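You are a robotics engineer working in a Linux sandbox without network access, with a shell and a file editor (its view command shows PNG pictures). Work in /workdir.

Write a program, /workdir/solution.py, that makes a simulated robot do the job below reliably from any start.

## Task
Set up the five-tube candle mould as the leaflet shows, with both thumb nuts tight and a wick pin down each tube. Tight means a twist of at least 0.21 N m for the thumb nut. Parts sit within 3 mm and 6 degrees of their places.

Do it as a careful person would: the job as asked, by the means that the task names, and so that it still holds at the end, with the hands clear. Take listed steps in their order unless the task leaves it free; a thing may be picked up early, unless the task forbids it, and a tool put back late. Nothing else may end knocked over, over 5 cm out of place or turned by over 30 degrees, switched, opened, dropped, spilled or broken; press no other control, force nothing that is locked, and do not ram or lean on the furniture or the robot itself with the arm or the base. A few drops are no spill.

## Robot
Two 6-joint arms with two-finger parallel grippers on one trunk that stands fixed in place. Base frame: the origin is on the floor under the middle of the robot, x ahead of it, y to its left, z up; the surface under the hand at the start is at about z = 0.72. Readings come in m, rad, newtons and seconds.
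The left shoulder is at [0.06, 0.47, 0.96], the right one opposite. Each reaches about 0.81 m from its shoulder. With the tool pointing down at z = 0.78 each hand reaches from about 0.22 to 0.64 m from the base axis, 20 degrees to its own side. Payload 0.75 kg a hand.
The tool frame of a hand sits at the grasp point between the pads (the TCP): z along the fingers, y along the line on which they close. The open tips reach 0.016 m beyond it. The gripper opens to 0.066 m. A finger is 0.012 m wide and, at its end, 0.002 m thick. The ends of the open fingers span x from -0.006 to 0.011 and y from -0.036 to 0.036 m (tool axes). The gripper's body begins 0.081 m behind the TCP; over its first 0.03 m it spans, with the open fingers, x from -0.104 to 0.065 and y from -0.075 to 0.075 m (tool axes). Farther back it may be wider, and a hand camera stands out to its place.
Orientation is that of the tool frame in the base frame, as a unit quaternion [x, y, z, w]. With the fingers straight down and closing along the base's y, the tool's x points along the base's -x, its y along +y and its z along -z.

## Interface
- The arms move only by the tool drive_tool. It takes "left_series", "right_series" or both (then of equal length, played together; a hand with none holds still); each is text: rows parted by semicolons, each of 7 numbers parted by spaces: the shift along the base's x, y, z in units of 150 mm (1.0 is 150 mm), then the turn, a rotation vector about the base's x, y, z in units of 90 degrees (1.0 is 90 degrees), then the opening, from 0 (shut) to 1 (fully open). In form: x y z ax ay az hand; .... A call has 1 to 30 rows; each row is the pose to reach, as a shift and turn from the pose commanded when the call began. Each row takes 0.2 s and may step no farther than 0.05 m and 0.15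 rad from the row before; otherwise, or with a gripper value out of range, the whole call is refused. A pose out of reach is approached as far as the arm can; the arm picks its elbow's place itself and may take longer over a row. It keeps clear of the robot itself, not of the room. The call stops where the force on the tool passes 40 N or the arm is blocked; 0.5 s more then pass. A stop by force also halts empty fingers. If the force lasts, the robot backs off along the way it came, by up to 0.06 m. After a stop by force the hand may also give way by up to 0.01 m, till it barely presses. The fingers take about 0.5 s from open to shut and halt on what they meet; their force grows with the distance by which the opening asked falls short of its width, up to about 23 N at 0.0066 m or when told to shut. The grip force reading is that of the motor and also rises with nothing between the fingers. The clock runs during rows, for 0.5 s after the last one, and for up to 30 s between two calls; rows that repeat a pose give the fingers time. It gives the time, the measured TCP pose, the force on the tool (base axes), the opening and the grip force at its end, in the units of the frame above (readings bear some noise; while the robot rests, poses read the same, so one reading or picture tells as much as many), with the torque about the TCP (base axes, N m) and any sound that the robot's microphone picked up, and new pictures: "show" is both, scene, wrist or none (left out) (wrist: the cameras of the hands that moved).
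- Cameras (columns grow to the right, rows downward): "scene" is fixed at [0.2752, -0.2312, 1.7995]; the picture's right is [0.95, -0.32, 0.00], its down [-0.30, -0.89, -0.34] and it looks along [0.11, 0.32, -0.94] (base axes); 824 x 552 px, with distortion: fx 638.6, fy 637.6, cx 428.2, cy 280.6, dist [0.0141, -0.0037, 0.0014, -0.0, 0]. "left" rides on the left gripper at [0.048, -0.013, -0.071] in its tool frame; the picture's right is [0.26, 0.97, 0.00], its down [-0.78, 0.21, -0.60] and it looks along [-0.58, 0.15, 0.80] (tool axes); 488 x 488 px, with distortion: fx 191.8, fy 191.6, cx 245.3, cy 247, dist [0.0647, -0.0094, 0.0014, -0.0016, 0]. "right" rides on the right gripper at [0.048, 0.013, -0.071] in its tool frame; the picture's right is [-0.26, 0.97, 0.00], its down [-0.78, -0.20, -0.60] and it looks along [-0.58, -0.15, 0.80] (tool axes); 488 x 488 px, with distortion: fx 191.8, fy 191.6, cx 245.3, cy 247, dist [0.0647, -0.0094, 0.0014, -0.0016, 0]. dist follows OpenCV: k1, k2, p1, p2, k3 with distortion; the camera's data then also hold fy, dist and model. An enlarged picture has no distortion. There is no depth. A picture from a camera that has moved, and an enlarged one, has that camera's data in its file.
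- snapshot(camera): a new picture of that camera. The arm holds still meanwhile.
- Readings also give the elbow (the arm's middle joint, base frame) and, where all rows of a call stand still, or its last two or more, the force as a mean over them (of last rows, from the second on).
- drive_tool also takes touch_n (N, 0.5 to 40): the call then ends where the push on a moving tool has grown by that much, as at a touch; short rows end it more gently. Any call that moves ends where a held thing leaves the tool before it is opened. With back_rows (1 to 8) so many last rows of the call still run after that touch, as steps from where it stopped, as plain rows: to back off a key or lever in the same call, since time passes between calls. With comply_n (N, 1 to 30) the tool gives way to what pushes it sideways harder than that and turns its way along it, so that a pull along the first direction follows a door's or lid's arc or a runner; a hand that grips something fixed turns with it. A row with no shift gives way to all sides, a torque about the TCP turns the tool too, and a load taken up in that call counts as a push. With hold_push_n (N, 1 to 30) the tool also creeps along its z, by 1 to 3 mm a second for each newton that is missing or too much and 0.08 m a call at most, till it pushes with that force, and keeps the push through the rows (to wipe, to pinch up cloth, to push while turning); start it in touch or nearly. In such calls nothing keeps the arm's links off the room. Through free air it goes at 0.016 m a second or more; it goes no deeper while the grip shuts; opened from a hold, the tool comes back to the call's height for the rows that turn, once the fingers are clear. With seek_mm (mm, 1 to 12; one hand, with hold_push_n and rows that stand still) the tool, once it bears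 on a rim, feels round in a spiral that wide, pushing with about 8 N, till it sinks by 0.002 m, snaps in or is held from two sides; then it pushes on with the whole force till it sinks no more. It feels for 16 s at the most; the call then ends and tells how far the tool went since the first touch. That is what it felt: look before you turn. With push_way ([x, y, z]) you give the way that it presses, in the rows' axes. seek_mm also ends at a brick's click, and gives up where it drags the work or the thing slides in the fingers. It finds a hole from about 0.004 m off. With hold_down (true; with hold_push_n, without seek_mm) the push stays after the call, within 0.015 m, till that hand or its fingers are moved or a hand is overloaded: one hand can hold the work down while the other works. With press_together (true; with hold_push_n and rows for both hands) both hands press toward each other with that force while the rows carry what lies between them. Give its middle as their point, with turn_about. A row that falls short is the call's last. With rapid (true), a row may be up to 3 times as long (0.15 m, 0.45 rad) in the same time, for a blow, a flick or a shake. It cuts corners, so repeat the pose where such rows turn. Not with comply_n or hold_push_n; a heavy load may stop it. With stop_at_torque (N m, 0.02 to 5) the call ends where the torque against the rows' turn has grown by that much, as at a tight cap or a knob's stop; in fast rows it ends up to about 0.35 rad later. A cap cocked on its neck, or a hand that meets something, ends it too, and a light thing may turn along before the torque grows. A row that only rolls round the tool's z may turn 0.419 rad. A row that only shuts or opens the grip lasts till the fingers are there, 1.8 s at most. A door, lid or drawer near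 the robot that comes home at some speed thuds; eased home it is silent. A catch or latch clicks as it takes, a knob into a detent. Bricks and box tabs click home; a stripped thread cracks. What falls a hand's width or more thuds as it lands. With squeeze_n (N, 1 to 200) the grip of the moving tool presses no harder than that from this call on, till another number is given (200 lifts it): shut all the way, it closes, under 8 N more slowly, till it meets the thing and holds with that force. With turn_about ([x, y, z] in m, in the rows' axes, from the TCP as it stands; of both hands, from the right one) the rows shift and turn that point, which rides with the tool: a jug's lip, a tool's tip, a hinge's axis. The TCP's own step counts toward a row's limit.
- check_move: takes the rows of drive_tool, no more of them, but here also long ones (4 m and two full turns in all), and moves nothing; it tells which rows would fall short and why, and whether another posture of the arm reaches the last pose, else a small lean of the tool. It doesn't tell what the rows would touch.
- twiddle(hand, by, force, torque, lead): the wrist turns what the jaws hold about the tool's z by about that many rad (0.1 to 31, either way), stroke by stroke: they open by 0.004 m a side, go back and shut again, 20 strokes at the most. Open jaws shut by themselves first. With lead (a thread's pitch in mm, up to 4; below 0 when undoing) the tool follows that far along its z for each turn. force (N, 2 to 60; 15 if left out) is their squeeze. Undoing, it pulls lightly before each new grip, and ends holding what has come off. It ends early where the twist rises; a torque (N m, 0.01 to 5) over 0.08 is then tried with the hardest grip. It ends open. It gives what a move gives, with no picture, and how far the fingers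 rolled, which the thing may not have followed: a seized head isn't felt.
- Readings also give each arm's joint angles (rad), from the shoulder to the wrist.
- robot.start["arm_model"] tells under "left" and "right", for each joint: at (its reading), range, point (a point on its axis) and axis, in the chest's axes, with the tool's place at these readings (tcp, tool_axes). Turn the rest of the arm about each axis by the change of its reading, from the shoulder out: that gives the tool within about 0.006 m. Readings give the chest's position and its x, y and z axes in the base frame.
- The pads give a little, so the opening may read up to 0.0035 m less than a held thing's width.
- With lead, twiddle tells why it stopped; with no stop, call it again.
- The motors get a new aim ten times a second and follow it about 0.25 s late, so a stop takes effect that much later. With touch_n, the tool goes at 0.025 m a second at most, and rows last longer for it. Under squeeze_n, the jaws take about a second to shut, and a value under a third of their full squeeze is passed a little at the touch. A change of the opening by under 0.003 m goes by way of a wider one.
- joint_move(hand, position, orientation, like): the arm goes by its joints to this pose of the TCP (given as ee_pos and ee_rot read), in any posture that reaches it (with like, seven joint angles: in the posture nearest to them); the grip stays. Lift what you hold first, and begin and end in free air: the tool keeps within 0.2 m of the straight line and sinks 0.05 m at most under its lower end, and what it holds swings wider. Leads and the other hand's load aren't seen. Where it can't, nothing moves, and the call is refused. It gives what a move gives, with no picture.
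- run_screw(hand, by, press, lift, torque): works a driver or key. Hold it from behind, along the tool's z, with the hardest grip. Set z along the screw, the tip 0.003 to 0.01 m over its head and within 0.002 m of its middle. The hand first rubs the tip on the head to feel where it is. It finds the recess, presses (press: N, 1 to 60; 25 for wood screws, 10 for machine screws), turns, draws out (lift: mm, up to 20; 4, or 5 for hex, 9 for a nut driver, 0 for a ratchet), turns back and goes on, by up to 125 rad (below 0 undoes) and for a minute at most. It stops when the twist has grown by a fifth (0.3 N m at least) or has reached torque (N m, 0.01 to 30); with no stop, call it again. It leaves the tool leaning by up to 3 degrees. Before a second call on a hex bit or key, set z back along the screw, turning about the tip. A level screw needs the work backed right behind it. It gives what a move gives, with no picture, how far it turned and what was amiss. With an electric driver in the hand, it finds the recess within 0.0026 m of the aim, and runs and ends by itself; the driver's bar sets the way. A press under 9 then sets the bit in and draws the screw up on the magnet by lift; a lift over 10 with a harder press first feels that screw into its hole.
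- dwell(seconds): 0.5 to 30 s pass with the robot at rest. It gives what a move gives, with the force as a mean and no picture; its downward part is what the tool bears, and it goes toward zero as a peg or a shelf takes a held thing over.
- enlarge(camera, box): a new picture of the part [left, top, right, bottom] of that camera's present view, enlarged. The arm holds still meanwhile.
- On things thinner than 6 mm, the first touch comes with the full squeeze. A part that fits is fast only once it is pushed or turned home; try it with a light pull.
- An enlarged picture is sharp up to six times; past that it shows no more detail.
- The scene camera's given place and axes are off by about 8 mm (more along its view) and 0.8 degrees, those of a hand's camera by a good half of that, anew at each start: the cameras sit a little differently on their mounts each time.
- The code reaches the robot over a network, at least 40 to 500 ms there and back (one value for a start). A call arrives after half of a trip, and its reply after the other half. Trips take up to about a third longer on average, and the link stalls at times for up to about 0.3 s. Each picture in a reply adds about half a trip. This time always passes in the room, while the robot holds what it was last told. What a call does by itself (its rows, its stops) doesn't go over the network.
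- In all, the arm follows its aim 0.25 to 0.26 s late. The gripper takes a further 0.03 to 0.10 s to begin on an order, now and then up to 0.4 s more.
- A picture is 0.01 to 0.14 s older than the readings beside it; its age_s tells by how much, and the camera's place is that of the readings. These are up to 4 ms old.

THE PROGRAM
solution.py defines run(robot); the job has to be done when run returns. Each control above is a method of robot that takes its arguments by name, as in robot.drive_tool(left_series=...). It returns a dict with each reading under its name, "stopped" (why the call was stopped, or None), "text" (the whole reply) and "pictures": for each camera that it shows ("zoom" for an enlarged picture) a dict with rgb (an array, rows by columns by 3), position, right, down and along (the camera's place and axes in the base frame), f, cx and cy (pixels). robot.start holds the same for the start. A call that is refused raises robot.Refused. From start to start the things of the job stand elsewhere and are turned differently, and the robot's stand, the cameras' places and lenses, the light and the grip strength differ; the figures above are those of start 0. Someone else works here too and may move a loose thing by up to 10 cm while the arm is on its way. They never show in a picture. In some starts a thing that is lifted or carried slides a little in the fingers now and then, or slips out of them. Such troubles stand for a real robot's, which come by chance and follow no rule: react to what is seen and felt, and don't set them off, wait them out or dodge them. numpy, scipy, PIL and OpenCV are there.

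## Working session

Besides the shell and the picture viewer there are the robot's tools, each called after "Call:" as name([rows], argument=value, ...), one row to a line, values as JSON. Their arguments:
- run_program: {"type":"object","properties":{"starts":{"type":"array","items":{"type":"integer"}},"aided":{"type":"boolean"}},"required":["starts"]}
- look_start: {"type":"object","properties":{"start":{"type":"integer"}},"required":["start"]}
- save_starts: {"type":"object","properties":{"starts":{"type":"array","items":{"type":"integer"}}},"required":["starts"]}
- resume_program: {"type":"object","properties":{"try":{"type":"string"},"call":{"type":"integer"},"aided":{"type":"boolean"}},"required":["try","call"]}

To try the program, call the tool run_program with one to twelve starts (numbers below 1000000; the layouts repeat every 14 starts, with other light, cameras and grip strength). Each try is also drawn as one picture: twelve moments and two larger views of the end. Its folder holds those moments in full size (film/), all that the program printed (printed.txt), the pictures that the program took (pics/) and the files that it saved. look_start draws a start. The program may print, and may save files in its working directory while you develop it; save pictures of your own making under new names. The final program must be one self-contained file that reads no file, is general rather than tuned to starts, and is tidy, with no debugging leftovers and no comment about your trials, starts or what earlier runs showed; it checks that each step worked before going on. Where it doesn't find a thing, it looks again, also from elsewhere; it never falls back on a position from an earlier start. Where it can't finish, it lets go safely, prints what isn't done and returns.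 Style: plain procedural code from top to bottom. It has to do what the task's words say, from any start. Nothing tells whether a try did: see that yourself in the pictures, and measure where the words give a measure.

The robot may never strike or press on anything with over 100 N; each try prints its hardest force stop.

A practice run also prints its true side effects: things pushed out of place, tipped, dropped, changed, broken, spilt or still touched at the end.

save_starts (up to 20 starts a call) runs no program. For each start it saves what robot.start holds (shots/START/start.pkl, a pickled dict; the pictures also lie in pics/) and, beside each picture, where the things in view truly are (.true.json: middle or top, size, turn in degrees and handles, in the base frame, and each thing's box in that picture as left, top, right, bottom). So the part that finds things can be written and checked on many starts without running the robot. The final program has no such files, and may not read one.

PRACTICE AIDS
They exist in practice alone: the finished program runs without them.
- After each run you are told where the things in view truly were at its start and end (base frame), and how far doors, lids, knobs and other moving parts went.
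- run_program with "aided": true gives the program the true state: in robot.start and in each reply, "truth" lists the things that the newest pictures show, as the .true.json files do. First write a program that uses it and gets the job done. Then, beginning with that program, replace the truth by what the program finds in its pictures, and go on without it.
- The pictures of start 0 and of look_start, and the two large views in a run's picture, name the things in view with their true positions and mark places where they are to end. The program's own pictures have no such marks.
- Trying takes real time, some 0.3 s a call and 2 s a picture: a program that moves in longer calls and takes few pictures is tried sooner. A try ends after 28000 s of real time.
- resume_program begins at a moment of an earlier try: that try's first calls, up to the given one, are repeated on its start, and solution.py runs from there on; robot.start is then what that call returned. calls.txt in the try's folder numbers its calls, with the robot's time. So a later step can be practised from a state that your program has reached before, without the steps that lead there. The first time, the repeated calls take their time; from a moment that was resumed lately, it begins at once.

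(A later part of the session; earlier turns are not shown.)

```bash
cd /workdir && cat src/50_find.py src/60_calibrate.py
```

```text
# ---------------------------------------------------------------- finding things on the table

COUNT = {"base": 1, "trough": 1, "bar": 1, "rack": 1, "block": 1, "cup": 4, "seal": 5, "nut": 2, "tube": 5, "pin": 5}

# Range of hue (degrees) and of saturation by which a kind of thing is known.
COLOURS = {"base": (170, 300, 0.0, 0.6), "trough": (80, 175, 0.07, 1), "bar": (255, 335, 0.05, 1),
           "rack": (10, 70, 0.0, 1), "block": (10, 70, 0.0, 1), "cup": (0, 45, 0.0, 1), "seal": (335, 375, 0.4, 1),
           "pin": (195, 250, 0.2, 1), "nut": (34, 75, 0.0, 1), "tube": (0, 360, 0.0, 0.3)}

# The ways a thing can rest, upright first: its pose over a point of the table, the height of its clearest
# edges and, where it has fallen over, its points (x, z) by which it can be picked up.
LYING, ON_SIDE, UPSIDE_DOWN = turn("y", 90 * DEG), turn("x", 90 * DEG), turn("x", 180 * DEG)
RESTS = {kind: [(np.eye(4), height, [])] for kind, height in (
    ("base", 16), ("trough", 22), ("bar", 22), ("rack", 20), ("block", 50), ("cup", 35), ("seal", 30), ("nut", 14),
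    ("tube", 80))}
RESTS["pin"] = [(shift(z=4), 126, []), (shift(-62, 0, 1) @ turn("y", 87 * DEG), 6, [(0, 40), (0, 55), (0, 70), (0, 85)])]
RESTS["tube"] += [(shift(-40, 0, 12) @ LYING, 12, [(0, 8), (0, 20)])]
RESTS["seal"] += [(shift(-14, 0, 13) @ LYING, 13, [(0, 4)]), (shift(z=30) @ UPSIDE_DOWN, 29, [(0, 3)])]
RESTS["nut"] += [(shift(z=14) @ UPSIDE_DOWN, 12, [(0, 6)])]
RESTS["trough"] += [(shift(z=22) @ UPSIDE_DOWN, 21, [(x, 7) for x in (-45, -20, 20, 45)])]
RESTS["bar"] += [(shift(0, 18, 9) @ ON_SIDE, 15, [(x, 18) for x in (-80, -60, -40, -20, 20, 40, 60, 80)]),
                 (shift(z=22) @ UPSIDE_DOWN, 8, [(x, 15) for x in (-80, -60, -40, -20, 20, 40, 60, 80)])]


def colour_mask(rgb, kind):
    low, high, pale, strong = COLOURS[kind]
    hue, saturation, value = cv2.split(cv2.cvtColor(rgb.astype("f4") / 255, cv2.COLOR_RGB2HSV))
    tinted = ((hue - low) % 360 <= high - low) & (saturation >= pale) & (saturation <= strong) & (value > 0.02)
    washed_out = (value > 0.93) & (saturation < 0.1) & (kind in ("bar", "nut", "rack", "block"))
    return tinted | washed_out | (value < 0.6) & (saturation < 0.1) & (value > 0.02) & (kind == "base")


def top_view(pic, z, step):
    """The picture laid onto a level plane (rows along x, columns along y), and the points of its pixels."""
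    (x0, y0), (x1, y1) = pic.get("area", ((130, -600), (880, 680)))
    x, y = np.meshgrid(np.arange(x0, x1, step), np.arange(y0, y1, step), indexing="ij")
    points = np.dstack([x, y, np.full(x.shape, z)])
    pixel = norm(points[len(x) // 2].mean(0) - pic["pose"][:3, 3]) / pic["f"]
    smooth = cv2.GaussianBlur(pic["rgb"], (0, 0), max(0.3, 0.35 * step / pixel))
    return cv2.remap(smooth, project(pic, points).astype("f4"), None, cv2.INTER_LINEAR), points


def candidates(pic, kind, known, n, way=0):
    """The n likeliest poses of a thing that rests in the given way, by edges that no known thing explains."""
    rest, height, _ = RESTS[kind][way]
    form, z, lying = SHAPES[kind], WORLD["table"] + height, abs(rest[2, 2]) < 0.5
    step = 2.5 if COUNT[kind] == 1 else 1.5 if lying else 1.0
    view, points = top_view(pic, z, step)
    field = edge_directions(view, 0.7)
    for thing in known:
        edges = visible_edges(pic, SHAPES[thing["kind"]], thing["pose"])
        ends = np.stack([apply(thing["pose"], edges[:, :3] + s * edges[:, 3:]) for s in (-2, 2)], 1)
        cells = (onto_plane(pic, project(pic, ends), z) - points[0, 0])[..., 1::-1] / step
        cv2.polylines(field, list(cells.round().astype("i4")), False, (0, 0), 2)
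    edges = outline(form, apply(inv(rest), [0, 0, 1000.0]) + 0.01)
    level = apply(rest, edges[:, :3])[:, 2] - height
    edges = edges[(level > -5.5) & (level < 14)]
    half = int(norm(apply(rest, edges[:, :3])[:, :2], axis=1).max() / step) + 2
    if lying or kind in ("rack", "block"):
        yaws = np.arange(0, 360, 4)
    else:
        yaws = np.arange(0, 180, 2) if COUNT[kind] == 1 else [0]
    colour = colour_mask(view, kind).astype("f4")
    best, best_yaw = np.full(colour.shape, -1, "f4"), np.zeros(colour.shape)
    for yaw in np.multiply(yaws, DEG):
        T = turn("z", yaw) @ rest
        cells = (apply(T, edges[:, :3])[:, :2] / step + half).round().astype("i4")
        dx, dy = (edges[:, 3:] @ T[:2, :3].T).T
        kernel = np.zeros((3, 2 * half + 1, 2 * half + 1), "f4")
        np.add.at(kernel[0], tuple(cells.T), (dx * dx - dy * dy) / len(cells))
        np.add.at(kernel[1], tuple(cells.T), -2 * dx * dy / len(cells))
        cv2.fillConvexPoly(kernel[2], cv2.convexHull(cells[:, ::-1].copy()), 1)
        share = cv2.filter2D(colour, -1, kernel[2] / kernel[2].sum())
        votes = sum(cv2.filter2D(field[..., i], -1, kernel[i]) for i in (0, 1)) * np.minimum(0.3 + 1.4 * share, 1)
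        best_yaw[votes > best] = yaw
        best = np.maximum(best, votes)
    peaks = np.argwhere((best == maximum_filter(best, 15)) & (best > 0.25))
    peaks = sorted(map(tuple, peaks), key=lambda p: -best[p])[:n]
    return [shift(*points[p][:2], WORLD["table"]) @ turn("z", best_yaw[p]) @ rest for p in peaks]


def of_kind(kind):
    return [t for t in THINGS if t["kind"] == kind]


def loose(kind=None):
    return [t for t in THINGS if t["slot"] is None and kind in (None, t["kind"])]


def forget(thing):
    THINGS[:] = besides(thing)
    WORLD["lost"].append(thing)


def besides(thing):
    return [t for t in THINGS if t is not thing]


def base_pose():
    return of_kind("base")[0]["pose"]


def mould_shape():
    return merged([(t["kind"], t["seat"]) for t in THINGS if t["slot"] is not None])


def set_base(pose):
    for thing in THINGS:
        if thing["slot"] is not None:
            thing["pose"] = pose @ thing["seat"]


def middle_of(kind, pose):
    points = points_of(kind, pose)
    return (points.min(0) + points.max(0)) / 2


def impossible(kind, pose):
    """Whether a thing at this pose would reach into a known one, or a pin would stand on its tip."""
    if kind == "pin" and lean_of(pose) < 0.5 and any(norm((t["pose"] - pose)[:2, 3]) > 75 for t in of_kind("block")):
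        return True
    points = points_of(kind, pose)
    points = np.vstack([points, (points + points.mean(0)) / 2])
    for other in THINGS:
        if {kind, other["kind"]} not in ({"tube", "rack"}, {"pin", "block"}):
            local = apply(inv(other["pose"]), points + 3 * UP)
            if any(((local @ s[:, :3].T + s[:, 3]).max(1) < -2).sum() > 3 for s in SHAPES[other["kind"]]["solids"]):
                return True
    return False


def rest_doubt(thing, across, up, pitch=2.0):
    """How far the pose of a resting thing may be off; pitch is for the length of a fallen one."""
    kind, pose = thing["kind"], thing["pose"]
    if thing["rest"]:
        rest = RESTS[kind][thing["rest"]][0]
        roll = 0.3 if COUNT[kind] > 1 and abs(rest[2, 2]) < 0.5 else 2.0
        return spread(across, across, 2.5 * up, roll, pitch, 2.0, inv(rest))
    lean = 2.0 if kind == "pin" else 0.4
    spin = 8 if kind == "nut" else 1.5
    return spread(across, across, up, lean, lean, spin, shift(z=RESTS[kind][0][1] * 0.85))


def seat_fit(pic, kind, slot, others):
    """The best fit of a part in its seat or on its way down there."""
    doubt = spread(1, 1, 1.5, 1.5, 1.5, 8 if kind == "nut" else 0.5, shift(z=PARTS[kind]["hold"]))
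    heights = np.arange(0, min(PARTS[kind]["depth"] + THREAD, 40), 4)
    return max((fit([pic], SHAPES[kind], shift(z=height) @ slot_pose(kind, slot), doubt, others, 12) for height in heights),
               key=lambda found: found["score"])


def search(pic, kind, thorough):
    """Where things of a kind may be that aren't known yet, best first; a thorough search also tries fallen and seated ones."""
    hits = []
    for way in range(len(RESTS[kind]) if thorough else 1):
        for pose in candidates(pic, kind, THINGS, 4 if thorough else COUNT[kind] + 7, way):
            thing = {"kind": kind, "pose": pose, "rest": way, "slot": None}
            found = fit([pic], SHAPES[kind], pose, rest_doubt(thing, 2, 1 if way else 2.5), THINGS, 8)
            if way and found["score"] < 0.6:
                leaning = fit([pic], SHAPES[kind], pose, rest_doubt(thing, 9, 9, 12), THINGS, 100)
                found = leaning if leaning["score"] > found["score"] + 0.05 else found
            if not impossible(kind, found["pose"]):
                hits.append(dict(thing, **found))
    for slot in open_slots(kind) if thorough else ():
        hits.append(dict(seat_fit(pic, kind, slot, THINGS), kind=kind, rest=0, slot=None))
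    return sorted((hit for hit in hits if hit["count"] > 0.25 * len(SHAPES[kind]["edges"])), key=lambda hit: -hit["score"])


def take_stock(pic):
    """Check the loose things that the picture should show, and search it for those that are missing.

    A part that has been lost may have fallen over, so only a hand's camera is trusted to find it again.
    """
    for thing in loose():
        form, in_hand = SHAPES[thing["kind"]], any(ARM[hand]["held"] is thing for hand in HANDS)
        if not in_hand and len(visible_edges(pic, form, thing["pose"], besides(thing))) > 0.4 * len(form["edges"]):
            found = fit([pic], form, thing["pose"], rest_doubt(thing, 2.5, 1.5), besides(thing), 8)
            thing["pose"] = found["pose"]
            if found["score"] < 0.48:
                forget(thing)
    for kind, count in COUNT.items():
        close = "tool" in pic and kind in PARTS
        if len(of_kind(kind)) < count and (close or not any(t["kind"] == kind in PARTS for t in WORLD["lost"])):
            hits = [hit for hit in search(pic, kind, close) if hit["score"] > 0.48]
            for hit in hits:
                apart = [norm(middle_of(kind, hit["pose"]) - middle_of(kind, t["pose"])) for t in of_kind(kind)]
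                if len(apart) < count and min(apart, default=99) > 20:
                    THINGS.append(hit)


def find_mould(pic):
    form, pose = mould_shape(), base_pose()
    doubt = spread(4, 4, 0.3, 0.05, 0.05, 1.5)
    fits = [fit([pic], form, pose, doubt, loose())]
    if fits[0]["score"] < 0.4:
        for T in candidates(pic, "base", loose(), 4):
            fits.append(fit([pic], form, T @ turn("z", np.pi * round(yaw_of(inv(T) @ pose) / np.pi)), doubt, loose()))
    found = max(fits, key=lambda f: f["score"])
    if found["score"] >= 0.4:
        set_base(upright(found["pose"]))


def table_points():
    x, y = np.meshgrid(np.arange(190, 780, 15), np.arange(-480, 570, 15))
    return np.c_[x.ravel(), y.ravel(), np.full(x.size, WORLD["table"] + 20)]


def overview():
    for hand in HANDS:
        park(hand)
        if ARM[hand]["held"]:
            ARM[hand]["held"]["pose"] = tool_pose(hand) @ ARM[hand]["held"]["in_hand"]
    WORLD["overview"] = mosaic("scene", table_points(), 3)
    return WORLD["overview"]


def nearest_hand(pose):
    return min(HANDS, key=lambda hand: norm(pose[:2, 3] - ARM[hand]["shoulder"][:2]))


def hover(hand, place):
    """Bring the hand's camera high over a place on the table."""
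    outward = np.arctan2(*(place[:2] - ARM[hand]["shoulder"][:2])[::-1])
    tools = shift(*place[:2], WORLD["table"]) @ turn("z", outward) @ turn("y", np.arange(0, -60, -5) * DEG) @ DOWN
    tools = raised(tools @ shift(40, 0, -270), FULL_GAP)
    park(HANDS[hand == "left"])
    rise(hand)
    ARM[hand]["gap"] = FULL_GAP
    travel(hand, tools[np.minimum(joint_room(hand, inverse(hand, tools)), 0.1).argmax()])


def look_closer(place, reach=170):
    """Take stock of the table round a place with the camera of the nearer hand."""
    hand = nearest_hand(shift(*place))
    hover(hand, place)
    take_stock(dict(look_at(hand, place, reach), area=(place[:2] - 1.5 * reach, place[:2] + 1.5 * reach)))


def missing():
    return [kind for kind in PARTS if len(of_kind(kind)) < COUNT[kind]]


def survey():
    """Find out how things stand; what the scene camera misses or only suspects is sought with the hands' cameras."""
    pic = overview()
    find_mould(pic)
    take_stock(pic)
    if any(ARM[hand]["held"] for hand in HANDS):
        return
    suspects = [hit for kind in missing() for hit in search(pic, kind, True)[:3] if hit["score"] > 0.4]
    suspects += [t for t in WORLD["lost"] if t["kind"] in missing()][-2:] + of_kind("base")
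    places = [(middle_of(t["kind"], t["pose"]), 45 + np.ptp(SHAPES[t["kind"]]["edges"], axis=0).max() / 2) for t in suspects]
    grid = [np.array([x, y, WORLD["table"]]) for x in (300, 470, 640) for y in (-380, -130, 130, 380)]
    for place, reach in places + [(p, 170) for p in sorted(grid, key=lambda p: norm(p - places[0][0]))]:
        if missing():
            look_closer(place, reach)


# ---------------------------------------------------------------- calibrating on the mould base
# The unknowns are the base's place and turn, and for each arm six joint offsets and the camera's seat.

ARM_SPREAD = np.r_[np.array([1.2, 0.5, 0.8, 3, 0.8, 3]) * DEG, 5, 5, 5, np.full(3, 0.35 * DEG)]


def calibration_views(hand, base, n):
    """Joint angles, well above the table, from which the hand's camera sees the base in the most varied ways."""
    q = np.random.default_rng(0).uniform(JOINT_LOW + 0.1, JOINT_HIGH - 0.1, (150000, 6))
    tool = forward(hand, q)
    seen = (inv(tool @ ARM[hand]["mount"]) @ base @ [0, 0, 30, 1])[:, :3]
    height = lowest(tool, FULL_GAP)
    usable = ((height > CLEAR_HEIGHT + 25) & (height < 300) & (tool[:, 0, 3] > 210) & (tool[:, 0, 3] < 580)
              & (np.abs(tool[:, 1, 3]) < 480) & (tool[:, 2, 2] < -0.72)
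              & (np.abs(seen[:, 0]) < 0.4 * seen[:, 2]) & (np.abs(seen[:, 1] + 0.35 * seen[:, 2]) < 0.22 * seen[:, 2]))
    chosen = np.flatnonzero(usable)[:400]
    gains = []
    for i in chosen:
        J = adjoint(inv(base) @ tool[i]) @ np.c_[jacobian(hand, q[i]), np.eye(6)] * ARM_SPREAD
        J = np.c_[J, np.eye(6)[:, [0, 1, 2, 5]] * [10, 10, 10, 0.02]] * np.array([1, 1, 1, 150, 150, 150])[:, None]
        gains.append(J.T @ J * (800 / norm(seen[i])) ** 2)
    known, views = np.eye(16), []
    for _ in range(min(n, len(gains))):
        best = np.linalg.slogdet(known + gains)[1].argmax()
        known = known + gains[best]
        gains[best] = gains[best] * 0
        views.append(q[chosen[best]])
    return sorted(views, key=lambda view: view[5])


def solve_calibration(sightings, base):
    """Set the arms' calibration from sightings of the base and the fingertips, and give the base's pose."""
    scale = np.r_[15, 15, 8, 2 * DEG, ARM_SPREAD, ARM_SPREAD]
    terms = []
    for hand, what, pic, found in sightings:
        in_camera = inv(pic["pose"]) @ found["pose"]
        cov = inv(found["info"] + 1e-6 * np.eye(6)) + spread(0.25, 0.25, 0.25, 0.06, 0.06, 0.06, inv(in_camera))
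        terms.append((hand, what, pic["read"], in_camera, inv(np.linalg.cholesky(cov))))

    def adopt(x):
        x = x * scale
        for hand, part in zip(HANDS, (x[4:16], x[16:])):
            ARM[hand].update(offset=part[:6], remount=to_pose(part[6:]))
        return base @ shift(*x[:3]) @ turn("z", x[3])

    def misfit(x):
        pose, rows = adopt(x), [x]
        for hand, what, read, in_camera, weight in terms:
            arm = ARM[hand]
            camera = inv(pose) @ hand_camera(hand, read) if what == "base" else arm["mount"] @ arm["remount"]
            miss = weight @ to_vector(camera @ in_camera)
            rows.append(miss / (1 + miss @ miss / 40) ** 0.25)
        return np.concatenate(rows)

    return adopt(least_squares(misfit, np.zeros(len(scale)), method="lm", ftol=1e-4).x)


def calibrate():
    """Find the base, then learn from views of it where the hands and the three cameras truly are."""
    pic = overview()
    guesses = candidates(pic, "base", [], 4)
    fits = [fit([pic], SHAPES["base"], T, spread(5, 5, 12, 1, 1, 1.5)) for T in guesses]
    if not fits or max(f["score"] for f in fits) < 0.45:
        raise Trouble("the mould base is not in sight")
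    best = np.argmax([f["score"] for f in fits])
    first = base = guesses[best]
    sightings = []
    for hand in HANDS:
        ARM[hand]["gap"], good = 50.0, 0
        for q in calibration_views(hand, base, 7):
            travel(hand, forward(hand, q))
            pic = look_at(hand, points_of("base", base), 40 if good < 2 else 20)
            doubt = spread(10, 10, 10, 3, 3, 3, inv(base) @ pic["pose"]) * (1 if good < 2 else 0.4)
            found = fit([pic], SHAPES["base"], base, doubt, draws=60)
            if found["score"] > 0.42:
                sightings.append((hand, "base", pic, found))
                good += 1
            if sum(s[:2] == (hand, "tips") for s in sightings) < 3:
                tips = fingertips(finger_gap(hand))
                pic = dict(look_at(hand, apply(tool_pose(hand), tips["edges"][:, :3]), 5), screens=[])
                found = fit([pic], tips, pic["tool"], spread(5, 5, 5, 0.4, 0.4, 0.4), draws=40)
                if found["score"] > 0.55:
                    sightings.append((hand, "tips", pic, found))
            base = solve_calibration(sightings, first)
        park(hand)
        if good < 4:
            raise Trouble("the %s hand's camera can't make out the mould base" % hand)
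    pic = look_at("scene", points_of("base", base), 40)
    found = fit([pic], SHAPES["base"], base, spread(12, 12, 12, 1, 1, 1), draws=60)
    before, after = (onto_plane(pic, project(pic, points_of("base", f["pose"])), base[2, 3]) for f in (fits[best], found))
    if np.median(norm(after - before, axis=1)) > 2:
        raise Trouble("the mould base has been moved")
    WORLD["table"] = base[2, 3]
    WORLD["scene"] = base @ inv(found["pose"]) @ WORLD["scene"]
    THINGS.append({"kind": "base", "pose": base, "slot": 0, "seat": np.eye(4)})
```

```bash
cd /workdir && cat src/70_plan.py
```

```text
# ---------------------------------------------------------------- planning how to take and set a part
# For each part: where along the base it goes and at what height, how far it slides into its seat and how
# well it must be lined up for that, its width between the fingers, and the height at which the pads take it.

PARTS = {
    "seal": {"slots": SOCKETS, "seat": 10, "depth": 7, "play": 0.5, "width": 26, "hold": 15.5},
    "tube": {"slots": SOCKETS, "seat": 28, "depth": 12, "play": 0.5, "width": 24, "hold": 62},
    "trough": {"slots": (0,), "seat": 102.6, "depth": 45.5, "play": 0.7, "width": 48, "hold": 11},
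    "bar": {"slots": (0,), "seat": 112.6, "depth": 35.5, "play": 0.7, "width": 18, "hold": 17},
    "nut": {"slots": POSTS, "seat": 134.6, "depth": 5.5, "play": 0.5, "width": 27.5, "hold": 9.5},
    "pin": {"slots": SOCKETS, "seat": 28.6, "depth": 106, "play": 0.9, "width": 13, "hold": 114},
}
THREAD, PITCH, TIGHT = 8.0, 1.25, 0.21
PAD = np.array([3.0, 0.0, 10.0])
TAKE_ROOM, LEAVE_ROOM = 14, 7
STAND_EDGE = (192, 846)  # x and z of the front edge of the robot's own stand, with a margin


def slot_pose(kind, slot):
    return base_pose() @ shift(slot, 0, PARTS[kind]["seat"])


def grasps(kind):
    """Tool poses in the part's frame that take it, and how awkward each is. A pin's tip has to stay in view."""
    if COUNT[kind] == 1:
        rolls = range(-32, 33, 8) if kind == "bar" else range(-12, 13, 4)
        ways = [(x, 0, tilt, roll) for x in range(-80, 81, 20) for tilt in range(-42, 43, 7) for roll in rolls]
    else:
        tilts = range(-48, 7, 3) if kind == "pin" else range(-56, 57, 4)
        ways = [(0, higher, tilt, 0) for tilt in tilts for higher in ((0, 9) if kind in ("seal", "tube") else (0,))]
    x, higher, tilt, roll = np.array(ways, float).T
    height = PARTS[kind]["hold"] + higher + np.abs(tilt) / 30 + np.abs(roll) / 4 * (kind == "trough")
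    poses = shift(x, 0, height) @ turn("x", roll * DEG) @ turn("y", tilt * DEG) @ DOWN @ shift(*-PAD)
    return poses, (x / (18 if kind == "bar" else 12)) ** 2 + higher + (tilt / 20) ** 2 + np.abs(roll) / 4


def spins(kind):
    return turn("z", np.arange(0, 360, 180 if COUNT[kind] == 1 else 10) * DEG)


def clearance(hand, tool, gap, things):
    """The gap between the hand or forearm at each tool pose and the things on the table."""
    pieces = hand_pieces(gap)
    solids, corners = [hull(piece) for piece in pieces], np.vstack(pieces)
    points = np.vstack([points_of(t["kind"], t["pose"]) for t in things])
    points = points[np.unique(points // 3, axis=0, return_index=True)[1]]
    points = points[points[:, 2] > WORLD["table"] + 5]
    tall = points[points[:, 2] > WORLD["table"] + 100]
    elbows, wrists, _ = links(hand, inverse(hand, tool))
    gaps = []
    for T, elbow, wrist in zip(tool, elbows[:, :3, 3], wrists[:, :3, 3]):
        local = apply(inv(T), points)
        local = local[(np.abs(local - [-19, 0, -92]) < [105, 95, 128]).all(1)]
        gap = min((local @ s[:, :3].T + s[:, 3]).max(1).min(initial=20) for s in solids)
        along = np.clip((tall - wrist) @ (elbow - wrist) / norm(elbow - wrist) ** 2, 0, 1)
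        forearm = norm(tall - wrist - np.outer(along, elbow - wrist), axis=1).min() - 45
        body = apply(T, corners[corners[:, 2] < -65]) - [0, 0, WORLD["table"]]
        leaflet = (max(660, T[0, 3] + 20) + 0.7 * body[:, 2] - body[:, 0]).min()
        stand = (apply(T, corners)[:, ::2] - STAND_EDGE).max(1).min()
        gaps.append(min(gap, forearm, leaflet, stand, (body[:, 2].min() - 12) / 3))
    return np.array(gaps)


def pose_costs(hand, tool, kind, grasp, room, things, spare=1.0):
    """How bad each tool pose is for reach and clearance; infinite where it leaves less than spare mm.

    After repeated setbacks the costs are stirred, so that another way gets tried.
    """
    gap = PARTS[kind]["width"] + room
    high = raised(tool, gap, () if grasp is None else points_of(kind, inv(grasp)))
    q, q_high = inverse(hand, tool), inverse(hand, shift(z=10) @ high)
    reach = np.minimum(joint_room(hand, q), joint_room(hand, q_high))
    usable = (reach > 0.03 * spare) & (np.abs(q - q_high).max(1) < 1.5) & (lowest(tool, gap) > spare)
    costs = np.full(len(tool), np.inf)
    if usable.any():
        free = clearance(hand, tool[usable], gap, things)
        if np.abs(tool[:, 2, 1]).max() > 0.1:
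            free = np.minimum(free, clearance(hand, (shift(*22 * way_out(tool).T) @ tool)[usable], gap, things))
        cramped = np.maximum(9 - free, 0) ** 2 / 6 + 8 * np.maximum(0.25 - reach[usable], 0)
        costs[usable] = np.where(free > spare, cramped + 0.1 * np.abs(q[usable][:, [3, 5]]).sum(1), np.inf)
    return costs + max(WORLD["setbacks"] - 1, 0) * WORLD["random"].uniform(0, 2, len(costs))


def plan(kind, source, target, things):
    """The best way for one hand to carry a part from one pose to another among these things."""
    best = {"cost": np.inf}
    poses, awkward = grasps(kind)
    for i in np.argsort(awkward):
        for hand in HANDS:
            if awkward[i] < best["cost"]:
                take, leave = source @ spins(kind) @ poses[i], target @ spins(kind) @ poses[i]
                if (joint_room(hand, inverse(hand, leave)) > 0).any():
                    taking = pose_costs(hand, take, kind, poses[i], TAKE_ROOM, things)
                    if awkward[i] + taking.min() < best["cost"]:
                        leaving = pose_costs(hand, shift(z=3) @ leave, kind, poses[i], LEAVE_ROOM, things)
                        cost = awkward[i] + taking.min() + leaving.min()
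                        if cost < best["cost"]:
                            best = {"cost": cost, "hand": hand, "take": take[taking.argmin()]}
    return best


def leave_pose(hand, target):
    """The best tool pose that sets the held part at the target, as it now lies in the fingers, or None."""
    thing = ARM[hand]["held"]
    grasp = inv(thing["in_hand"])
    tools = target @ spins(thing["kind"]) @ grasp
    costs = pose_costs(hand, shift(z=3) @ tools, thing["kind"], grasp, LEAVE_ROOM, besides(thing), -1.5)
    return tools[costs.argmin()] if costs.min() < np.inf else None


def plan_strokes(slot):
    """The hand, its grasp, and the angles from and to which it can best turn a nut on its post."""
    best = (-np.inf,)
    for hand in HANDS:
        for grasp, awkward in zip(*grasps("nut")):
            grasp = shift(z=0.5) @ grasp @ shift(x=PAD[0])
            tools = slot_pose("nut", slot) @ spins("nut") @ grasp
            usable = pose_costs(hand, shift(z=4) @ tools, "nut", grasp, TAKE_ROOM, [t for t in THINGS if t["kind"] != "nut"]) < np.inf
            q = inverse(hand, tools)
            onward = usable & np.roll(usable, -1) & (np.abs(np.roll(q, -1, 0) - q).max(1) < 0.45)
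            for first in np.flatnonzero(onward):
                steps = min(np.roll(onward, -first).argmin(), 28)
                if steps / (1 + awkward / 4) > best[0]:
                    best = (steps / (1 + awkward / 4), hand, grasp, (first + steps) * 10 * DEG, first * 10 * DEG)
    if len(best) == 1:
        raise Trouble("no hand can turn the nut")
    return best[1:]


def free_spots(thing, hands, n):
    """Poses on bare table, well clear of other things, that the given hands reach most easily."""
    kind, step = thing["kind"], 5.0
    view, points = top_view(WORLD["overview"], WORLD["table"], step)
    inside = (points[..., 0] > 205) & (points[..., 0] < 630) & (np.abs(points[..., 1] - 40) < 460)
    tint = np.diff(np.log(view + 4.0), axis=2)
    bare = inside & (norm(tint - np.median(tint[inside], 0), axis=2) < 0.2) & (view.max(2) > 15)
    low, tall = bare.astype("u1"), np.ones(bare.shape, "u1")
    for other in besides(thing):
        corners = points_of(other["kind"], other["pose"])
        cells = cv2.convexHull(((corners - points[0, 0])[:, 1::-1] / step).round().astype("i4"))
        cv2.fillConvexPoly(tall if corners[:, 2].max() > WORLD["table"] + 60 else low, cells, 0)
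    low, tall = (cv2.distanceTransform(mask, cv2.DIST_L2, 5) * step for mask in (low, tall))
    far = sum(np.maximum(np.abs(norm(points[..., :2] - ARM[hand]["shoulder"][:2], axis=2) - 410) - 110, 0) for hand in hands)
    spots = []
    for yaw in np.arange(0, 180, 15 if COUNT[kind] == 1 else 180) * DEG:
        footprint = np.zeros((61, 61), "u1")
        cells = (points_of(kind, turn("z", yaw))[:, 1::-1] / step + 30).round().astype("i4")
        cv2.fillConvexPoly(footprint, cv2.convexHull(cells), 1)
        to_low, to_tall = cv2.erode(low, footprint), cv2.erode(tall, footprint)
        merit = np.minimum(to_low, 45) + np.minimum(to_tall, 60) + np.minimum(tall, 115) - far / 2
        merit = np.where(np.minimum(to_low, to_tall) >= 20, merit - norm(points - thing["pose"][:3, 3], axis=2) / 50, -1e3)
        for cell in map(tuple, np.argwhere((merit == maximum_filter(merit, 9)) & (merit > -1e3))):
            spots.append((merit[cell], shift(*points[cell]) @ turn("z", yaw)))
    return [pose for _, pose in sorted(spots, key=lambda spot: -spot[0])[:n]]


def open_slots(kind):
    taken = [t["slot"] for t in of_kind(kind)]
    return sorted((s for s in PARTS[kind]["slots"] if s not in taken), key=lambda s: slot_pose(kind, s)[1, 3])


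def halts_for(thing, hands):
    """Places, each with its slot, where a part can be left for a while. A pin can only stand in a hole of the bar."""
    if thing["kind"] == "pin":
        return [(slot_pose("pin", slot), slot) for slot in open_slots("pin")]
    return [(spot, None) for spot in free_spots(thing, hands, 8)]


def plan_halt(thing, target, later=()):
    """The best way to set a part down so that it can be taken from there to the target."""
    kind, best = thing["kind"], {"cost": np.inf}
    for spot, slot in halts_for(thing, {nearest_hand(thing["pose"]), nearest_hand(target)}):
        onward = plan(kind, spot, target, besides(thing) + list(later))["cost"]
        if onward < best["cost"]:
            first = plan(kind, thing["pose"], spot, besides(thing))
            if first["cost"] + onward < best["cost"]:
                best = dict(first, cost=first["cost"] + onward, spot=spot, slot=slot)
    return best


def in_the_way(thing):
    """The loose parts without which a hand would get at this one."""
    kind, pose = thing["kind"], thing["pose"]
    kept, movable, blocking = [], [], []
    for other in sorted(besides(thing), key=lambda t: -norm((t["pose"] - pose)[:2, 3])):
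        near = norm(points_of(other["kind"], other["pose"]) - pose[:3, 3], axis=1).min() < 230
        (movable if near and other["slot"] is None and other["kind"] in PARTS else kept).append(other)
    if plan(kind, pose, pose, kept)["cost"] < np.inf:
        for other in movable:
            (kept if plan(kind, pose, pose, kept + [other])["cost"] < np.inf else blocking).append(other)
    return blocking


def plan_drag(nut):
    """A pin, the way to take it, and the tool poses in which it hooks the nut and draws it to where a hand gets at it."""
    crowd = np.vstack([points_of(t["kind"], t["pose"]) for t in besides(nut)])[:, :2]
    for length in (60, 90, 120, 160):
        best = (np.inf,)
        for angle in np.arange(0, 360, 15) * DEG:
            steps = np.linspace(0, length, 8)
            path = shift(steps * np.cos(angle), steps * np.sin(angle)) @ upright(nut["pose"])
            if norm(crowd - path[1:, None, :2, 3], axis=2).min() < 22 or path[-1, 0, 3] > max(path[0, 0, 3] + 20, 640):
                continue
            onward = plan("nut", path[-1], path[-1], besides(nut))["cost"]
            for pin in loose("pin") if onward < min(best[0], 16) else ():
                way = plan("pin", pin["pose"], path[0], besides(pin))
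                if way["cost"] < np.inf:
                    grasp = inv(pin["pose"]) @ way["take"]
                    tools = shift(z=3) @ path[:, None] @ spins("pin") @ grasp
                    costs = np.max([pose_costs(way["hand"], row, "pin", grasp, 0, besides(pin)) for row in tools], 0)
                    if onward + way["cost"] + costs.min() < best[0]:
                        best = (onward + way["cost"] + costs.min(), pin, way, tools[[0, -1], costs.argmin()])
        if len(best) > 1:
            return best[1:]
    raise Trouble("no hand gets at the nut")


def fallen_grasps(thing):
    """The ways to pick up a fallen part: hand, tool pose in the part's frame and cost."""
    kind, gap = thing["kind"], PARTS[thing["kind"]]["width"] + TAKE_ROOM
    rest, _, holds = RESTS[kind][thing["rest"]]
    yaws = range(0, 360, 30 if COUNT[kind] > 1 and rest[2, 2] < -0.5 else 180)
    x, z, yaw, roll, tilt = np.array([(*hold, yaw, roll, tilt) for hold in holds for yaw in yaws
                                      for roll in range(-32, 33, 8) for tilt in range(-48, 49, 8)], float).T
    tools = thing["pose"] @ shift(x, 0, z) @ inv(rest) @ shift(*rest[:3, 3]) @ turn("z", yaw * DEG)
    tools = tools @ turn("x", roll * DEG) @ turn("y", tilt * DEG) @ DOWN @ shift(*-PAD)
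    lift = np.maximum(1.1 - lowest(tools, gap), 0)
    usable = lift < (2.6 if kind == "pin" else 4.5)
    tools, awkward = (shift(z=lift) @ tools)[usable], (lift + np.abs(roll) / 3 + (x / 45) ** 2)[usable]
    return [(hand, inv(thing["pose"]) @ tool, cost) for hand in HANDS for tool, cost in
            zip(tools, awkward + pose_costs(hand, tools, kind, None, TAKE_ROOM, besides(thing))) if cost < np.inf]


def hands_apart(first, second, gap):
    """The least gap between two hands at these tool poses while either backs off."""
    pieces = np.array(hand_pieces(gap))
    points = np.linspace(pieces[:, :, None], pieces[:, None], 12).reshape(-1, 3)
    points = points[np.unique(points // 2, axis=0, return_index=True)[1]]
    poses = [inv(first @ shift(z=-a)) @ second @ shift(z=-b) for a, b in ((0, 0), (0, 20), (0, 45), (20, 0), (45, 0))]
    points = np.vstack([apply(T, points) for T in poses + [inv(poses[0])]])
    return min((points @ s[:, :3].T + s[:, 3]).max(1).min() for s in map(hull, pieces))


def stand_off(hand, tool):
    return shift(y=-130 * SIDE[hand]) @ tool


def meeting_poses(kind, left, right):
    """Poses in the air in which the hands may hold a part with these two grasps, and the joints' room in each."""
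    up = -(left + right)[:3, 2]
    ahead = np.cross(((left - right) @ [0, 0, -200, 1])[:3], up)
    between = shift(*(left + right)[:3, 3] / 2)
    between[:3, :3] = np.transpose([axis / norm(axis) for axis in (ahead, np.cross(up, ahead), up)])
    x, y, z, yaw, pitch, roll = WORLD["random"].uniform((260, -80, 200, -1, -0.9, -0.4), (520, 80, 440, 1, 0.3, 0.4), (1500, 6)).T
    poses = shift(x, y, WORLD["table"] + z) @ turn("z", yaw) @ turn("y", pitch) @ turn("x", roll) @ inv(between)
    room = np.ones(len(poses))
    for hand, grasp in zip(HANDS, (left, right)):
        tools = np.array([poses @ grasp, poses @ grasp @ shift(z=-50)])
        q = inverse(hand, np.concatenate([tools, stand_off(hand, tools)]))
        fine = (np.ptp(q, axis=0).max(1) < 1) & (lowest(tools, FULL_GAP, points_of(kind, inv(grasp))).min(0) > CLEAR_HEIGHT)
        room = np.minimum(room, np.where(fine, joint_room(hand, q).min(0), -1))
    return poses, room


def plan_pass(thing):
    """How one hand picks up a fallen part, and where and how the other takes it over to set it upright."""
    kind, best = thing["kind"], {"cost": np.inf}
    givings, (poses, awkward) = fallen_grasps(thing), grasps(kind)
    halts, leavings = {hand: halts_for(thing, {hand, nearest_hand(base_pose())}) for hand in HANDS}, {}
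    if not givings:
        raise Trouble("no hand gets at the fallen %s" % kind)
    odds = np.exp(-np.array([cost for _, _, cost in givings]) / 3), np.exp(-awkward / 3)
    for i, j in zip(*(WORLD["random"].choice(len(p), 600, p=p / p.sum()) for p in odds)):
        giver, given, cost = givings[i]
        taker, taken = HANDS[giver == "left"], WORLD["random"].choice(spins(kind)) @ poses[j]
        cost += awkward[j]
        if cost < best["cost"] and -0.65 < given[:3, 2] @ taken[:3, 2] < 0.6:
            if (taker, j) not in leavings:
                leavings[taker, j] = [pose_costs(taker, shift(z=3) @ spot @ spins(kind) @ poses[j], kind, poses[j], LEAVE_ROOM,
                                                 besides(thing)).min() for spot, _ in halts[taker]] + [np.inf]
            apart = hands_apart(given, taken, PARTS[kind]["width"] + TAKE_ROOM)
            cost += min(leavings[taker, j]) + max(22 - apart, 0) / 2
            if cost < best["cost"] and apart > 3:
                meetings, room = meeting_poses(kind, *((given, taken) if giver == "left" else (taken, given)))
                cost += 25 * max(0.3 - room.max(), 0)
                if cost < best["cost"] and room.max() > 0.05:
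                    spot, slot = halts[taker][np.argmin(leavings[taker, j])]
                    best = {"cost": cost, "giver": giver, "given": given, "hand": taker, "taken": taken,
                            "meeting": meetings[room.argmax()], "spot": spot, "slot": slot}
    if best["cost"] == np.inf:
        raise Trouble("the hands can't pass the fallen %s on" % kind)
    return best
```

```bash
cd /workdir && cat src/80_handle.py src/90_run.py
```

```text
# ---------------------------------------------------------------- taking and setting parts

def sight(hand, thing, doubt):
    """Fit a thing to a fresh picture of the hand's camera."""
    pic = look_at(hand, points_of(thing["kind"], thing["pose"]), 28)
    return fit([pic], SHAPES[thing["kind"]], thing["pose"], doubt, besides(thing))


def sight_mould(hand, near):
    """Measure where the mould stands, as this hand sees it."""
    form, pose, held = mould_shape(), base_pose(), ARM[hand]["held"]
    if held:
        held["pose"] = tool_pose(hand) @ held["in_hand"]
    points = apply(pose, form["edges"][:, :3])
    pic = look_at(hand, points[norm(points[:, :2] - near[:2, 3], axis=1) < 130], 10)
    found = fit([pic], form, pose, spread(2, 2, 0.7, 0.15, 0.15, 0.6), loose())
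    if found["score"] < 0.35:
        raise Trouble("the mould is not where it was")
    set_base(upright(found["pose"] @ inv(pose) @ near) @ inv(upright(near)) @ pose)


def sight_held(hand):
    """Measure how the part lies in the fingers."""
    thing = ARM[hand]["held"]
    pic = look_at(hand, points_of(thing["kind"], tool_pose(hand) @ thing["in_hand"]), 25)
    doubt = spread(1.5, 0.4, 1.5, 1, 3, 1, inv(thing["in_hand"]) @ shift(*PAD))
    for widen, draws in ((1, 24), (16, 120)):
        found = fit([pic], SHAPES[thing["kind"]], pic["tool"] @ thing["in_hand"], doubt * widen, draws=draws)
        if found["score"] > 0.36:
            thing.update(pose=found["pose"], in_hand=inv(pic["tool"]) @ found["pose"])
            return
    raise Trouble("the %s can't be made out in the fingers" % thing["kind"])


def close_in(hand, thing, tool, way, squeeze=200):
    """Shut the fingers on a part, coming from the given way and looking for it again twice. Gives the tool's pose."""
    kind = thing["kind"]
    grasp, hold = inv(thing["pose"]) @ tool, apply(inv(thing["pose"]) @ tool, PAD)
    for across in (4, 1.5):
        found = sight(hand, thing, rest_doubt(kind, thing["pose"], across, 1))
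        if found["score"] < 0.4:
            forget(thing)
            raise Trouble("the %s is not where it was" % kind)
        moved = apply(found["pose"], hold) - apply(tool, PAD)
        thing["pose"] = found["pose"]
        tool = found["pose"] @ grasp if COUNT[kind] == 1 else shift(*moved) @ tool
        if across > 2:
            go(hand, shift(*way * (22 + (kind == "tube") * 10)) @ tool)
    line_up(hand, tool, [PAD], 0, 1.0, way)
    in_hand = inv(tool_pose(hand)) @ thing["pose"]
    if grip(hand, 0, squeeze_n=squeeze) < 4:
        raise Trouble("the fingers have missed the %s" % kind)
    thing.update(slot=None, home=thing["pose"], in_hand=shift(y=-apply(in_hand, hold)[1]) @ in_hand)
    ARM[hand]["held"] = thing
    return tool


def seize(hand, thing, tool, squeeze=200):
    park(HANDS[hand == "left"])
    rise(hand)
    ARM[hand]["gap"] = PARTS[thing["kind"]]["width"] + TAKE_ROOM
    travel(hand, tool)
    go(hand, shift(*22 * way_out(tool) + (28 + (thing["kind"] == "tube") * 10) * UP) @ tool)
    return close_in(hand, thing, tool, way_out(tool), squeeze)


def on_mould(kind, pose):
    return (np.abs(points_of(kind, inv(base_pose()) @ pose)[:, :2]) < [140, 35]).all(1).any()


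def pin_depth(pose):
    """How deep a pin stands in the mould or in its block."""
    return PARTS["pin"]["depth"] if on_mould("pin", pose) else 42


def take(hand, thing, tool):
    """Pick a part up. A pin is drawn out with a light grip, in which it can swivel instead of binding in its hole."""
    if thing["kind"] == "pin":
        tool = seize(hand, thing, tool, 2.5)
        for above in range(15, pin_depth(thing["pose"]) + 25, 20):
            go(hand, shift(z=above) @ tool, 8)
        grip(hand, 0, squeeze_n=200)
    else:
        go(hand, shift(z=25) @ seize(hand, thing, tool), 8)
    sight_held(hand)


def carry_over(hand, target):
    """Bring the held part high over the target. Gives the tool pose in which it is to be left there."""
    planned = leave_pose(hand, target)
    if planned is None:
        raise Trouble("the %s hand can't set the %s down there" % (hand, ARM[hand]["held"]["kind"]))
    travel(hand, planned)
    sight_held(hand)
    return planned


def tool_for(hand, target, planned):
    """The tool pose nearest to the planned one that holds the part upright at the target."""
    thing = ARM[hand]["held"]
    yaw = yaw_of(inv(target) @ planned @ thing["in_hand"])
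    if COUNT[thing["kind"]] == 1:
        yaw = np.pi * round(yaw / np.pi)
    return target @ turn("z", yaw) @ inv(thing["in_hand"])


def let_go(hand):
    """Take the push off, open the fingers a little and draw them up."""
    thing, arm = ARM[hand]["held"], ARM[hand]
    tool = tool_pose(hand)
    thing["pose"], arm["held"] = tool @ thing["in_hand"], None
    go(hand, shift(z=2) @ tool)
    grip(hand, PARTS[thing["kind"]]["width"] + LEAVE_ROOM)
    if abs(tool[2, 1]) > 0.1:
        tool = shift(*18 * way_out(tool)) @ tool
        go(hand, tool, 8)
    go(hand, shift(z=35) @ tool, 8)


def lead_points(thing):
    """The points of the held part that enter first, in the tool's frame."""
    return apply(thing["in_hand"], [(x, 0, 0) for x in (POSTS if COUNT[thing["kind"]] == 1 else [0])])


def set_down(hand, spot):
    """Stand the held part on the table."""
    goal = tool_for(hand, spot, carry_over(hand, spot))
    go(hand, shift(z=12) @ goal)
    lower(hand, goal, [PAD])
    let_go(hand)


def put_down(hand):
    """Empty the hand: a pin goes back into the hole it came from, another part onto free table."""
    thing = ARM[hand]["held"]
    if thing["kind"] != "pin":
        spots = free_spots(thing, {hand, nearest_hand(base_pose())}, 20)
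        return set_down(hand, next((spot for spot in spots if leave_pose(hand, spot) is not None), thing["home"]))
    depth = pin_depth(thing["home"])
    hole = shift(*apply(thing["home"], depth * UP) - depth * UP)
    goal = tool_for(hand, hole, carry_over(hand, hole))
    go(hand, shift(z=depth + 22) @ goal)
    sight_held(hand)
    goal = tool_for(hand, hole, goal)
    line_up(hand, goal, lead_points(thing), depth + 2.5, 0.5)
    if lower(hand, goal, lead_points(thing), (10, depth - 4)) > depth - 30:
        raise Trouble("the pin does not go back into its hole")
    let_go(hand)


def sight_seat(hand, slot, planned):
    """Measure the mould from just over the seat, or from beside it where the load or the hand's lean hides it."""
    kind = ARM[hand]["held"]["kind"]
    entry = shift(z=PARTS[kind]["depth"]) @ aim_for(kind, slot)
    over = shift(z=22) @ tool_for(hand, entry, planned)
    steps = []
    if COUNT[kind] == 1:
        eye = (inv(base_pose()) @ over @ ARM[hand]["mount"])[1, 3]
        near, far = min(2.5 * abs(eye) - 110, 0), 110 + 2.5 * abs(eye)
        steps = [np.sign(eye) * step * base_pose()[:2, 1] for step in (near, 0.7 * near, far, 0.4 * near)]
    elif kind == "pin" and lean_of(over @ DOWN) > 30 * DEG:
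        steps = [-60 * over[:2, 2]]
    views = [shift(*step) @ over for step in steps if joint_room(hand, inverse(hand, shift(*step) @ over)) > 0.02]
    go(hand, (views + [over])[0], 20)
    sight_mould(hand, entry)
    if views:
        go(hand, over, 20)


def aim_for(kind, slot):
    """Where a part has to be let go, given how those sit that guide it."""
    target = shift(z=THREAD * (kind == "nut")) @ slot_pose(kind, slot)
    for guide in of_kind({"tube": "seal", "pin": "bar"}.get(kind)):
        if guide["slot"] == (slot if kind == "tube" else 0):
            target[:2, 3] += (guide["pose"] - slot_pose(guide["kind"], guide["slot"]))[:2, 3]
    return target


def check_seat(hand, thing, slot):
    """Look at a part that was let go; it counts as set in only where it sits true."""
    kind = thing["kind"]
    found = sight(hand, thing, spread(1, 1, 1.5, 0.7, 0.7, 8 if kind == "nut" else 0.5))
    if found["score"] < 0.5:
        found = max(found, sight(hand, thing, spread(2, 2, 3, 7, 7, 7)), key=lambda f: f["score"])
    thing["pose"] = found["pose"]
    off = inv(slot_pose(kind, slot)) @ found["pose"]
    hold = apply(off, [0, 0, PARTS[kind]["hold"]]) - [0, 0, PARTS[kind]["hold"]]
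    if found["score"] < 0.36 or norm(hold[:2]) > 3 or not -5 < hold[2] < 2.5 or lean_of(off) > 4 * DEG:
        raise Trouble("the %s does not sit in its place" % kind)
    thing.update(slot=slot, seat=shift(z=-hold[2]) @ inv(base_pose()) @ found["pose"])


def set_in(hand, slot):
    """Put the held part into its seat in the mould; once it has entered, it is not pulled up again."""
    thing = ARM[hand]["held"]
    kind, depth = thing["kind"], PARTS[thing["kind"]]["depth"]
    planned = carry_over(hand, slot_pose(kind, slot))
    for _ in range(3):
        sight_seat(hand, slot, planned)
        sight_held(hand)
        goal = tool_for(hand, aim_for(kind, slot), planned)
        line_up(hand, goal, lead_points(thing), depth + 2.5, PARTS[kind]["play"])
        if lower(hand, goal, lead_points(thing), (10, depth - 4)) < np.clip(depth - 9, 2.2, 60):
            let_go(hand)
            return screw_down(thing, slot) if kind == "nut" else check_seat(hand, thing, slot)
        go(hand, shift(z=depth + 14) @ goal, 8)
    raise Trouble("the %s does not go in" % kind)


def push_home(thing, slot):
    """Take a fresh hold of a part that has stuck on its way in, and ease it down."""
    way = plan(thing["kind"], thing["pose"], slot_pose(thing["kind"], slot), besides(thing))
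    if way["cost"] == np.inf:
        raise Trouble("no hand gets at the %s" % thing["kind"])
    hand = way["hand"]
    seize(hand, thing, way["take"])
    goal = shift(z=(slot_pose(thing["kind"], slot) - thing["pose"])[2, 3]) @ tool_pose(hand)
    lower(hand, goal, lead_points(thing))
    let_go(hand)
    check_seat(hand, thing, slot)


def drag_out(nut):
    """Draw a nut that no hand gets at into the open, with a pin as a hook, and put the pin back."""
    pin, way, (start, end) = plan_drag(nut)
    hand = way["hand"]
    take(hand, pin, way["take"])
    travel(hand, start)
    go(hand, shift(z=35) @ start)
    sight_held(hand)
    hook = tool_for(hand, shift(z=3) @ upright(nut["pose"]), start)
    line_up(hand, hook, lead_points(pin), 14, 1.0)
    go(hand, hook, 4)
    pull = (end - hook)[:2, 3]
    go(hand, shift(*pull) @ hook, 5)
    nut["pose"] = shift(*pull) @ nut["pose"]
    go(hand, shift(*pull, 25) @ hook, 8)
    sight_held(hand)
    put_down(hand)
    survey()


def swing(hand, grasp, angle, rise, pace, **options):
    """Turn the hand about the axis of the nut that it has, or would have, in this grasp."""
    take_bearings(hand)
    way = eased(abs(angle) / pace)
    tools = tool_pose(hand) @ inv(grasp) @ turn("z", way * angle) @ shift(z=way * rise) @ grasp
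    return drive(hand, inverse(hand, tools), **options)


def screw_down(thing, slot):
    """Run a nut that stands on its post down the thread, till one fresh grip after another meets the full twist."""
    hand, grasp, start, end = plan_strokes(slot)
    park(HANDS[hand == "left"])
    rise(hand)
    ARM[hand]["gap"] = PARTS["nut"]["width"] + TAKE_ROOM
    height, stops = (thing["pose"] - slot_pose("nut", slot))[2, 3], 0
    to_turn = height / PITCH * 2 * np.pi
    travel(hand, slot_pose("nut", slot) @ turn("z", start) @ grasp)
    while to_turn > -45:
        go(hand, shift(z=height + 14) @ slot_pose("nut", slot) @ turn("z", start) @ grasp, 8)
        sight_mould(hand, slot_pose("nut", slot))
        thing["pose"] = shift(z=height) @ slot_pose("nut", slot)
        found = sight(hand, thing, spread(0.5, 0.5, 2, 0.7, 0.7, 10))
        if found["score"] < 0.36:
            raise Trouble("the nut is not on its post")
        height = (found["pose"] - slot_pose("nut", slot))[2, 3]
        if stops > 2 and height < 4:
            return thing.update(slot=slot, seat=shift(slot, 0, PARTS["nut"]["seat"]) @ turn("z", yaw_of(inv(base_pose()) @ found["pose"])))
        if stops > 5:
            raise Trouble("the nut binds on its thread")
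        line_up(hand, shift(z=0.85 * height) @ slot_pose("nut", slot) @ turn("z", start) @ grasp, [PAD], 0, 0.7)
        grip(hand, 0, squeeze_n=200)
        go(hand, shift(z=-1.5) @ tool_pose(hand))
        angle, pace = (0.9, 0.06) if stops else (1.9, 0.07) if height < 2 else (np.inf, 0.11)
        angle = min(angle, start - end)
        advance = PITCH * angle / (2 * np.pi)
        stopped = swing(hand, grasp, -angle, -advance, pace, stop_at_torque=TIGHT * (1.35 if to_turn > -18 else 1.05))
        stops = stops + 1 if "torque" in str(stopped) else max(stops - 0.5, 0)
        height, to_turn = height - advance, to_turn - angle
        grip(hand, PARTS["nut"]["width"] + TAKE_ROOM)
        turned = start - yaw_of(inv(base_pose()) @ tool_pose(hand) @ inv(grasp))
        swing(hand, grasp, (turned + 0.5) % (2 * np.pi) - 0.5, 14, 0.13)
    raise Trouble("the nut does not get tight")


# ---------------------------------------------------------------- the job

def has_entered(thing, slot):
    off = inv(aim_for(thing["kind"], slot)) @ thing["pose"]
    return norm(off[:2, 3]) < 4 and -12 < off[2, 3] < PARTS[thing["kind"]]["depth"] - 2 and lean_of(off) < 8 * DEG


def move_to_halt(thing, way):
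    take(way["hand"], thing, way["take"])
    if way["slot"] is None:
        set_down(way["hand"], way["spot"])
    else:
        set_in(way["hand"], way["slot"])
        thing["slot"] = None


def make_room(thing):
    """Deal with a part that no hand can bring to its place."""
    look_closer(thing["pose"])
    blocking = in_the_way(thing)
    for other in blocking:
        if other["kind"] != "pin":
            halt = plan_halt(other, slot_pose(other["kind"], open_slots(other["kind"])[-1]))
            if halt["cost"] < np.inf:
                return move_to_halt(other, halt)
    if thing["kind"] == "nut" and plan("nut", thing["pose"], thing["pose"], besides(thing))["cost"] == np.inf:
        return drag_out(thing)
    raise Trouble("no hand can bring the %s to its place" % thing["kind"])


def fit_one(kind):
    """Bring one more part of this kind into the mould, or at least nearer to it."""
    things = sorted(loose(kind), key=lambda t: -t["pose"][1, 3])
    things = [t for t in things if on_mould(kind, t["pose"])] or things
    if not things:
        raise Trouble("no %s is in sight" % kind)
    slots = open_slots(kind)[::-1]
    for slot in slots:
        if kind not in ("seal", "pin") and has_entered(things[0], slot):
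            return screw_down(things[0], slot) if kind == "nut" else push_home(things[0], slot)
    pairs = [(t, slots[0]) for t in things] if kind == "pin" else zip(things, slots)
    ways = [(plan(kind, t["pose"], slot_pose(kind, slot), besides(t)), t, slot) for t, slot in pairs]
    for way, thing, slot in sorted(ways, key=lambda w: w[0]["cost"]):
        if way["cost"] > (25 if kind == "pin" else 10):
            halt = plan_halt(thing, slot_pose(kind, slot))
            if halt["cost"] + 3 < way["cost"]:
                return move_to_halt(thing, halt)
        if way["cost"] < np.inf:
            take(way["hand"], thing, way["take"])
            return set_in(way["hand"], slot)
    make_room(things[0])


def lay_ready():
    """Move the trough, the bar and the nuts clear while the hands can still get at them past the mould."""
    later = [{"kind": "tube", "pose": slot_pose("tube", slot)} for slot in SOCKETS]
    for thing in loose("trough") + loose("bar") + loose("nut"):
        kind = thing["kind"]
        target = thing["pose"] if kind == "nut" else slot_pose(kind, 0)
        cost = plan(kind, thing["pose"], target, besides(thing) + later)["cost"]
        if cost > (25 if kind == "nut" else 10):
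            halt = plan_halt(thing, slot_pose(kind, open_slots(kind)[0]), later)
            if halt["cost"] < cost:
                move_to_halt(thing, halt)
        if kind != "nut":
            later.append({"kind": kind, "pose": target})


def parts_to_fit():
    return [kind for kind in PARTS for _ in range(COUNT[kind] - len(of_kind(kind)) + len(loose(kind)))]


def next_step():
    kind = parts_to_fit()[0]
    if not THINGS:
        calibrate()
    if WORLD.get("surveyed for") != kind:
        survey()
        WORLD["surveyed for"] = kind
    for hand in HANDS:
        if ARM[hand]["held"]:
            put_down(hand)
    if kind == "tube" and len(open_slots(kind)) == COUNT[kind]:
        lay_ready()
    fit_one(kind)


def run(robot):
    set_up(robot)
    steps_in_vain = 0
    while parts_to_fit() and steps_in_vain < 12:
        before = len(parts_to_fit())
        try:
            next_step()
        except (Trouble, robot.Refused) as trouble:
            print("Setback:", trouble)
            WORLD["setbacks"] += 1
            WORLD["surveyed for"] = None
        steps_in_vain += 1
        if len(parts_to_fit()) < before:
            steps_in_vain = WORLD["setbacks"] = 0
    for clear in (put_down, put_down, park):
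        for hand in HANDS:
            try:
                if ARM[hand]["held"] or clear is park:
                    clear(hand)
            except (Trouble, robot.Refused) as trouble:
                print("Setback:", trouble)
    print("Not done; still to be fitted: " + ", ".join(parts_to_fit()) if parts_to_fit() else "The mould is set up.")
```

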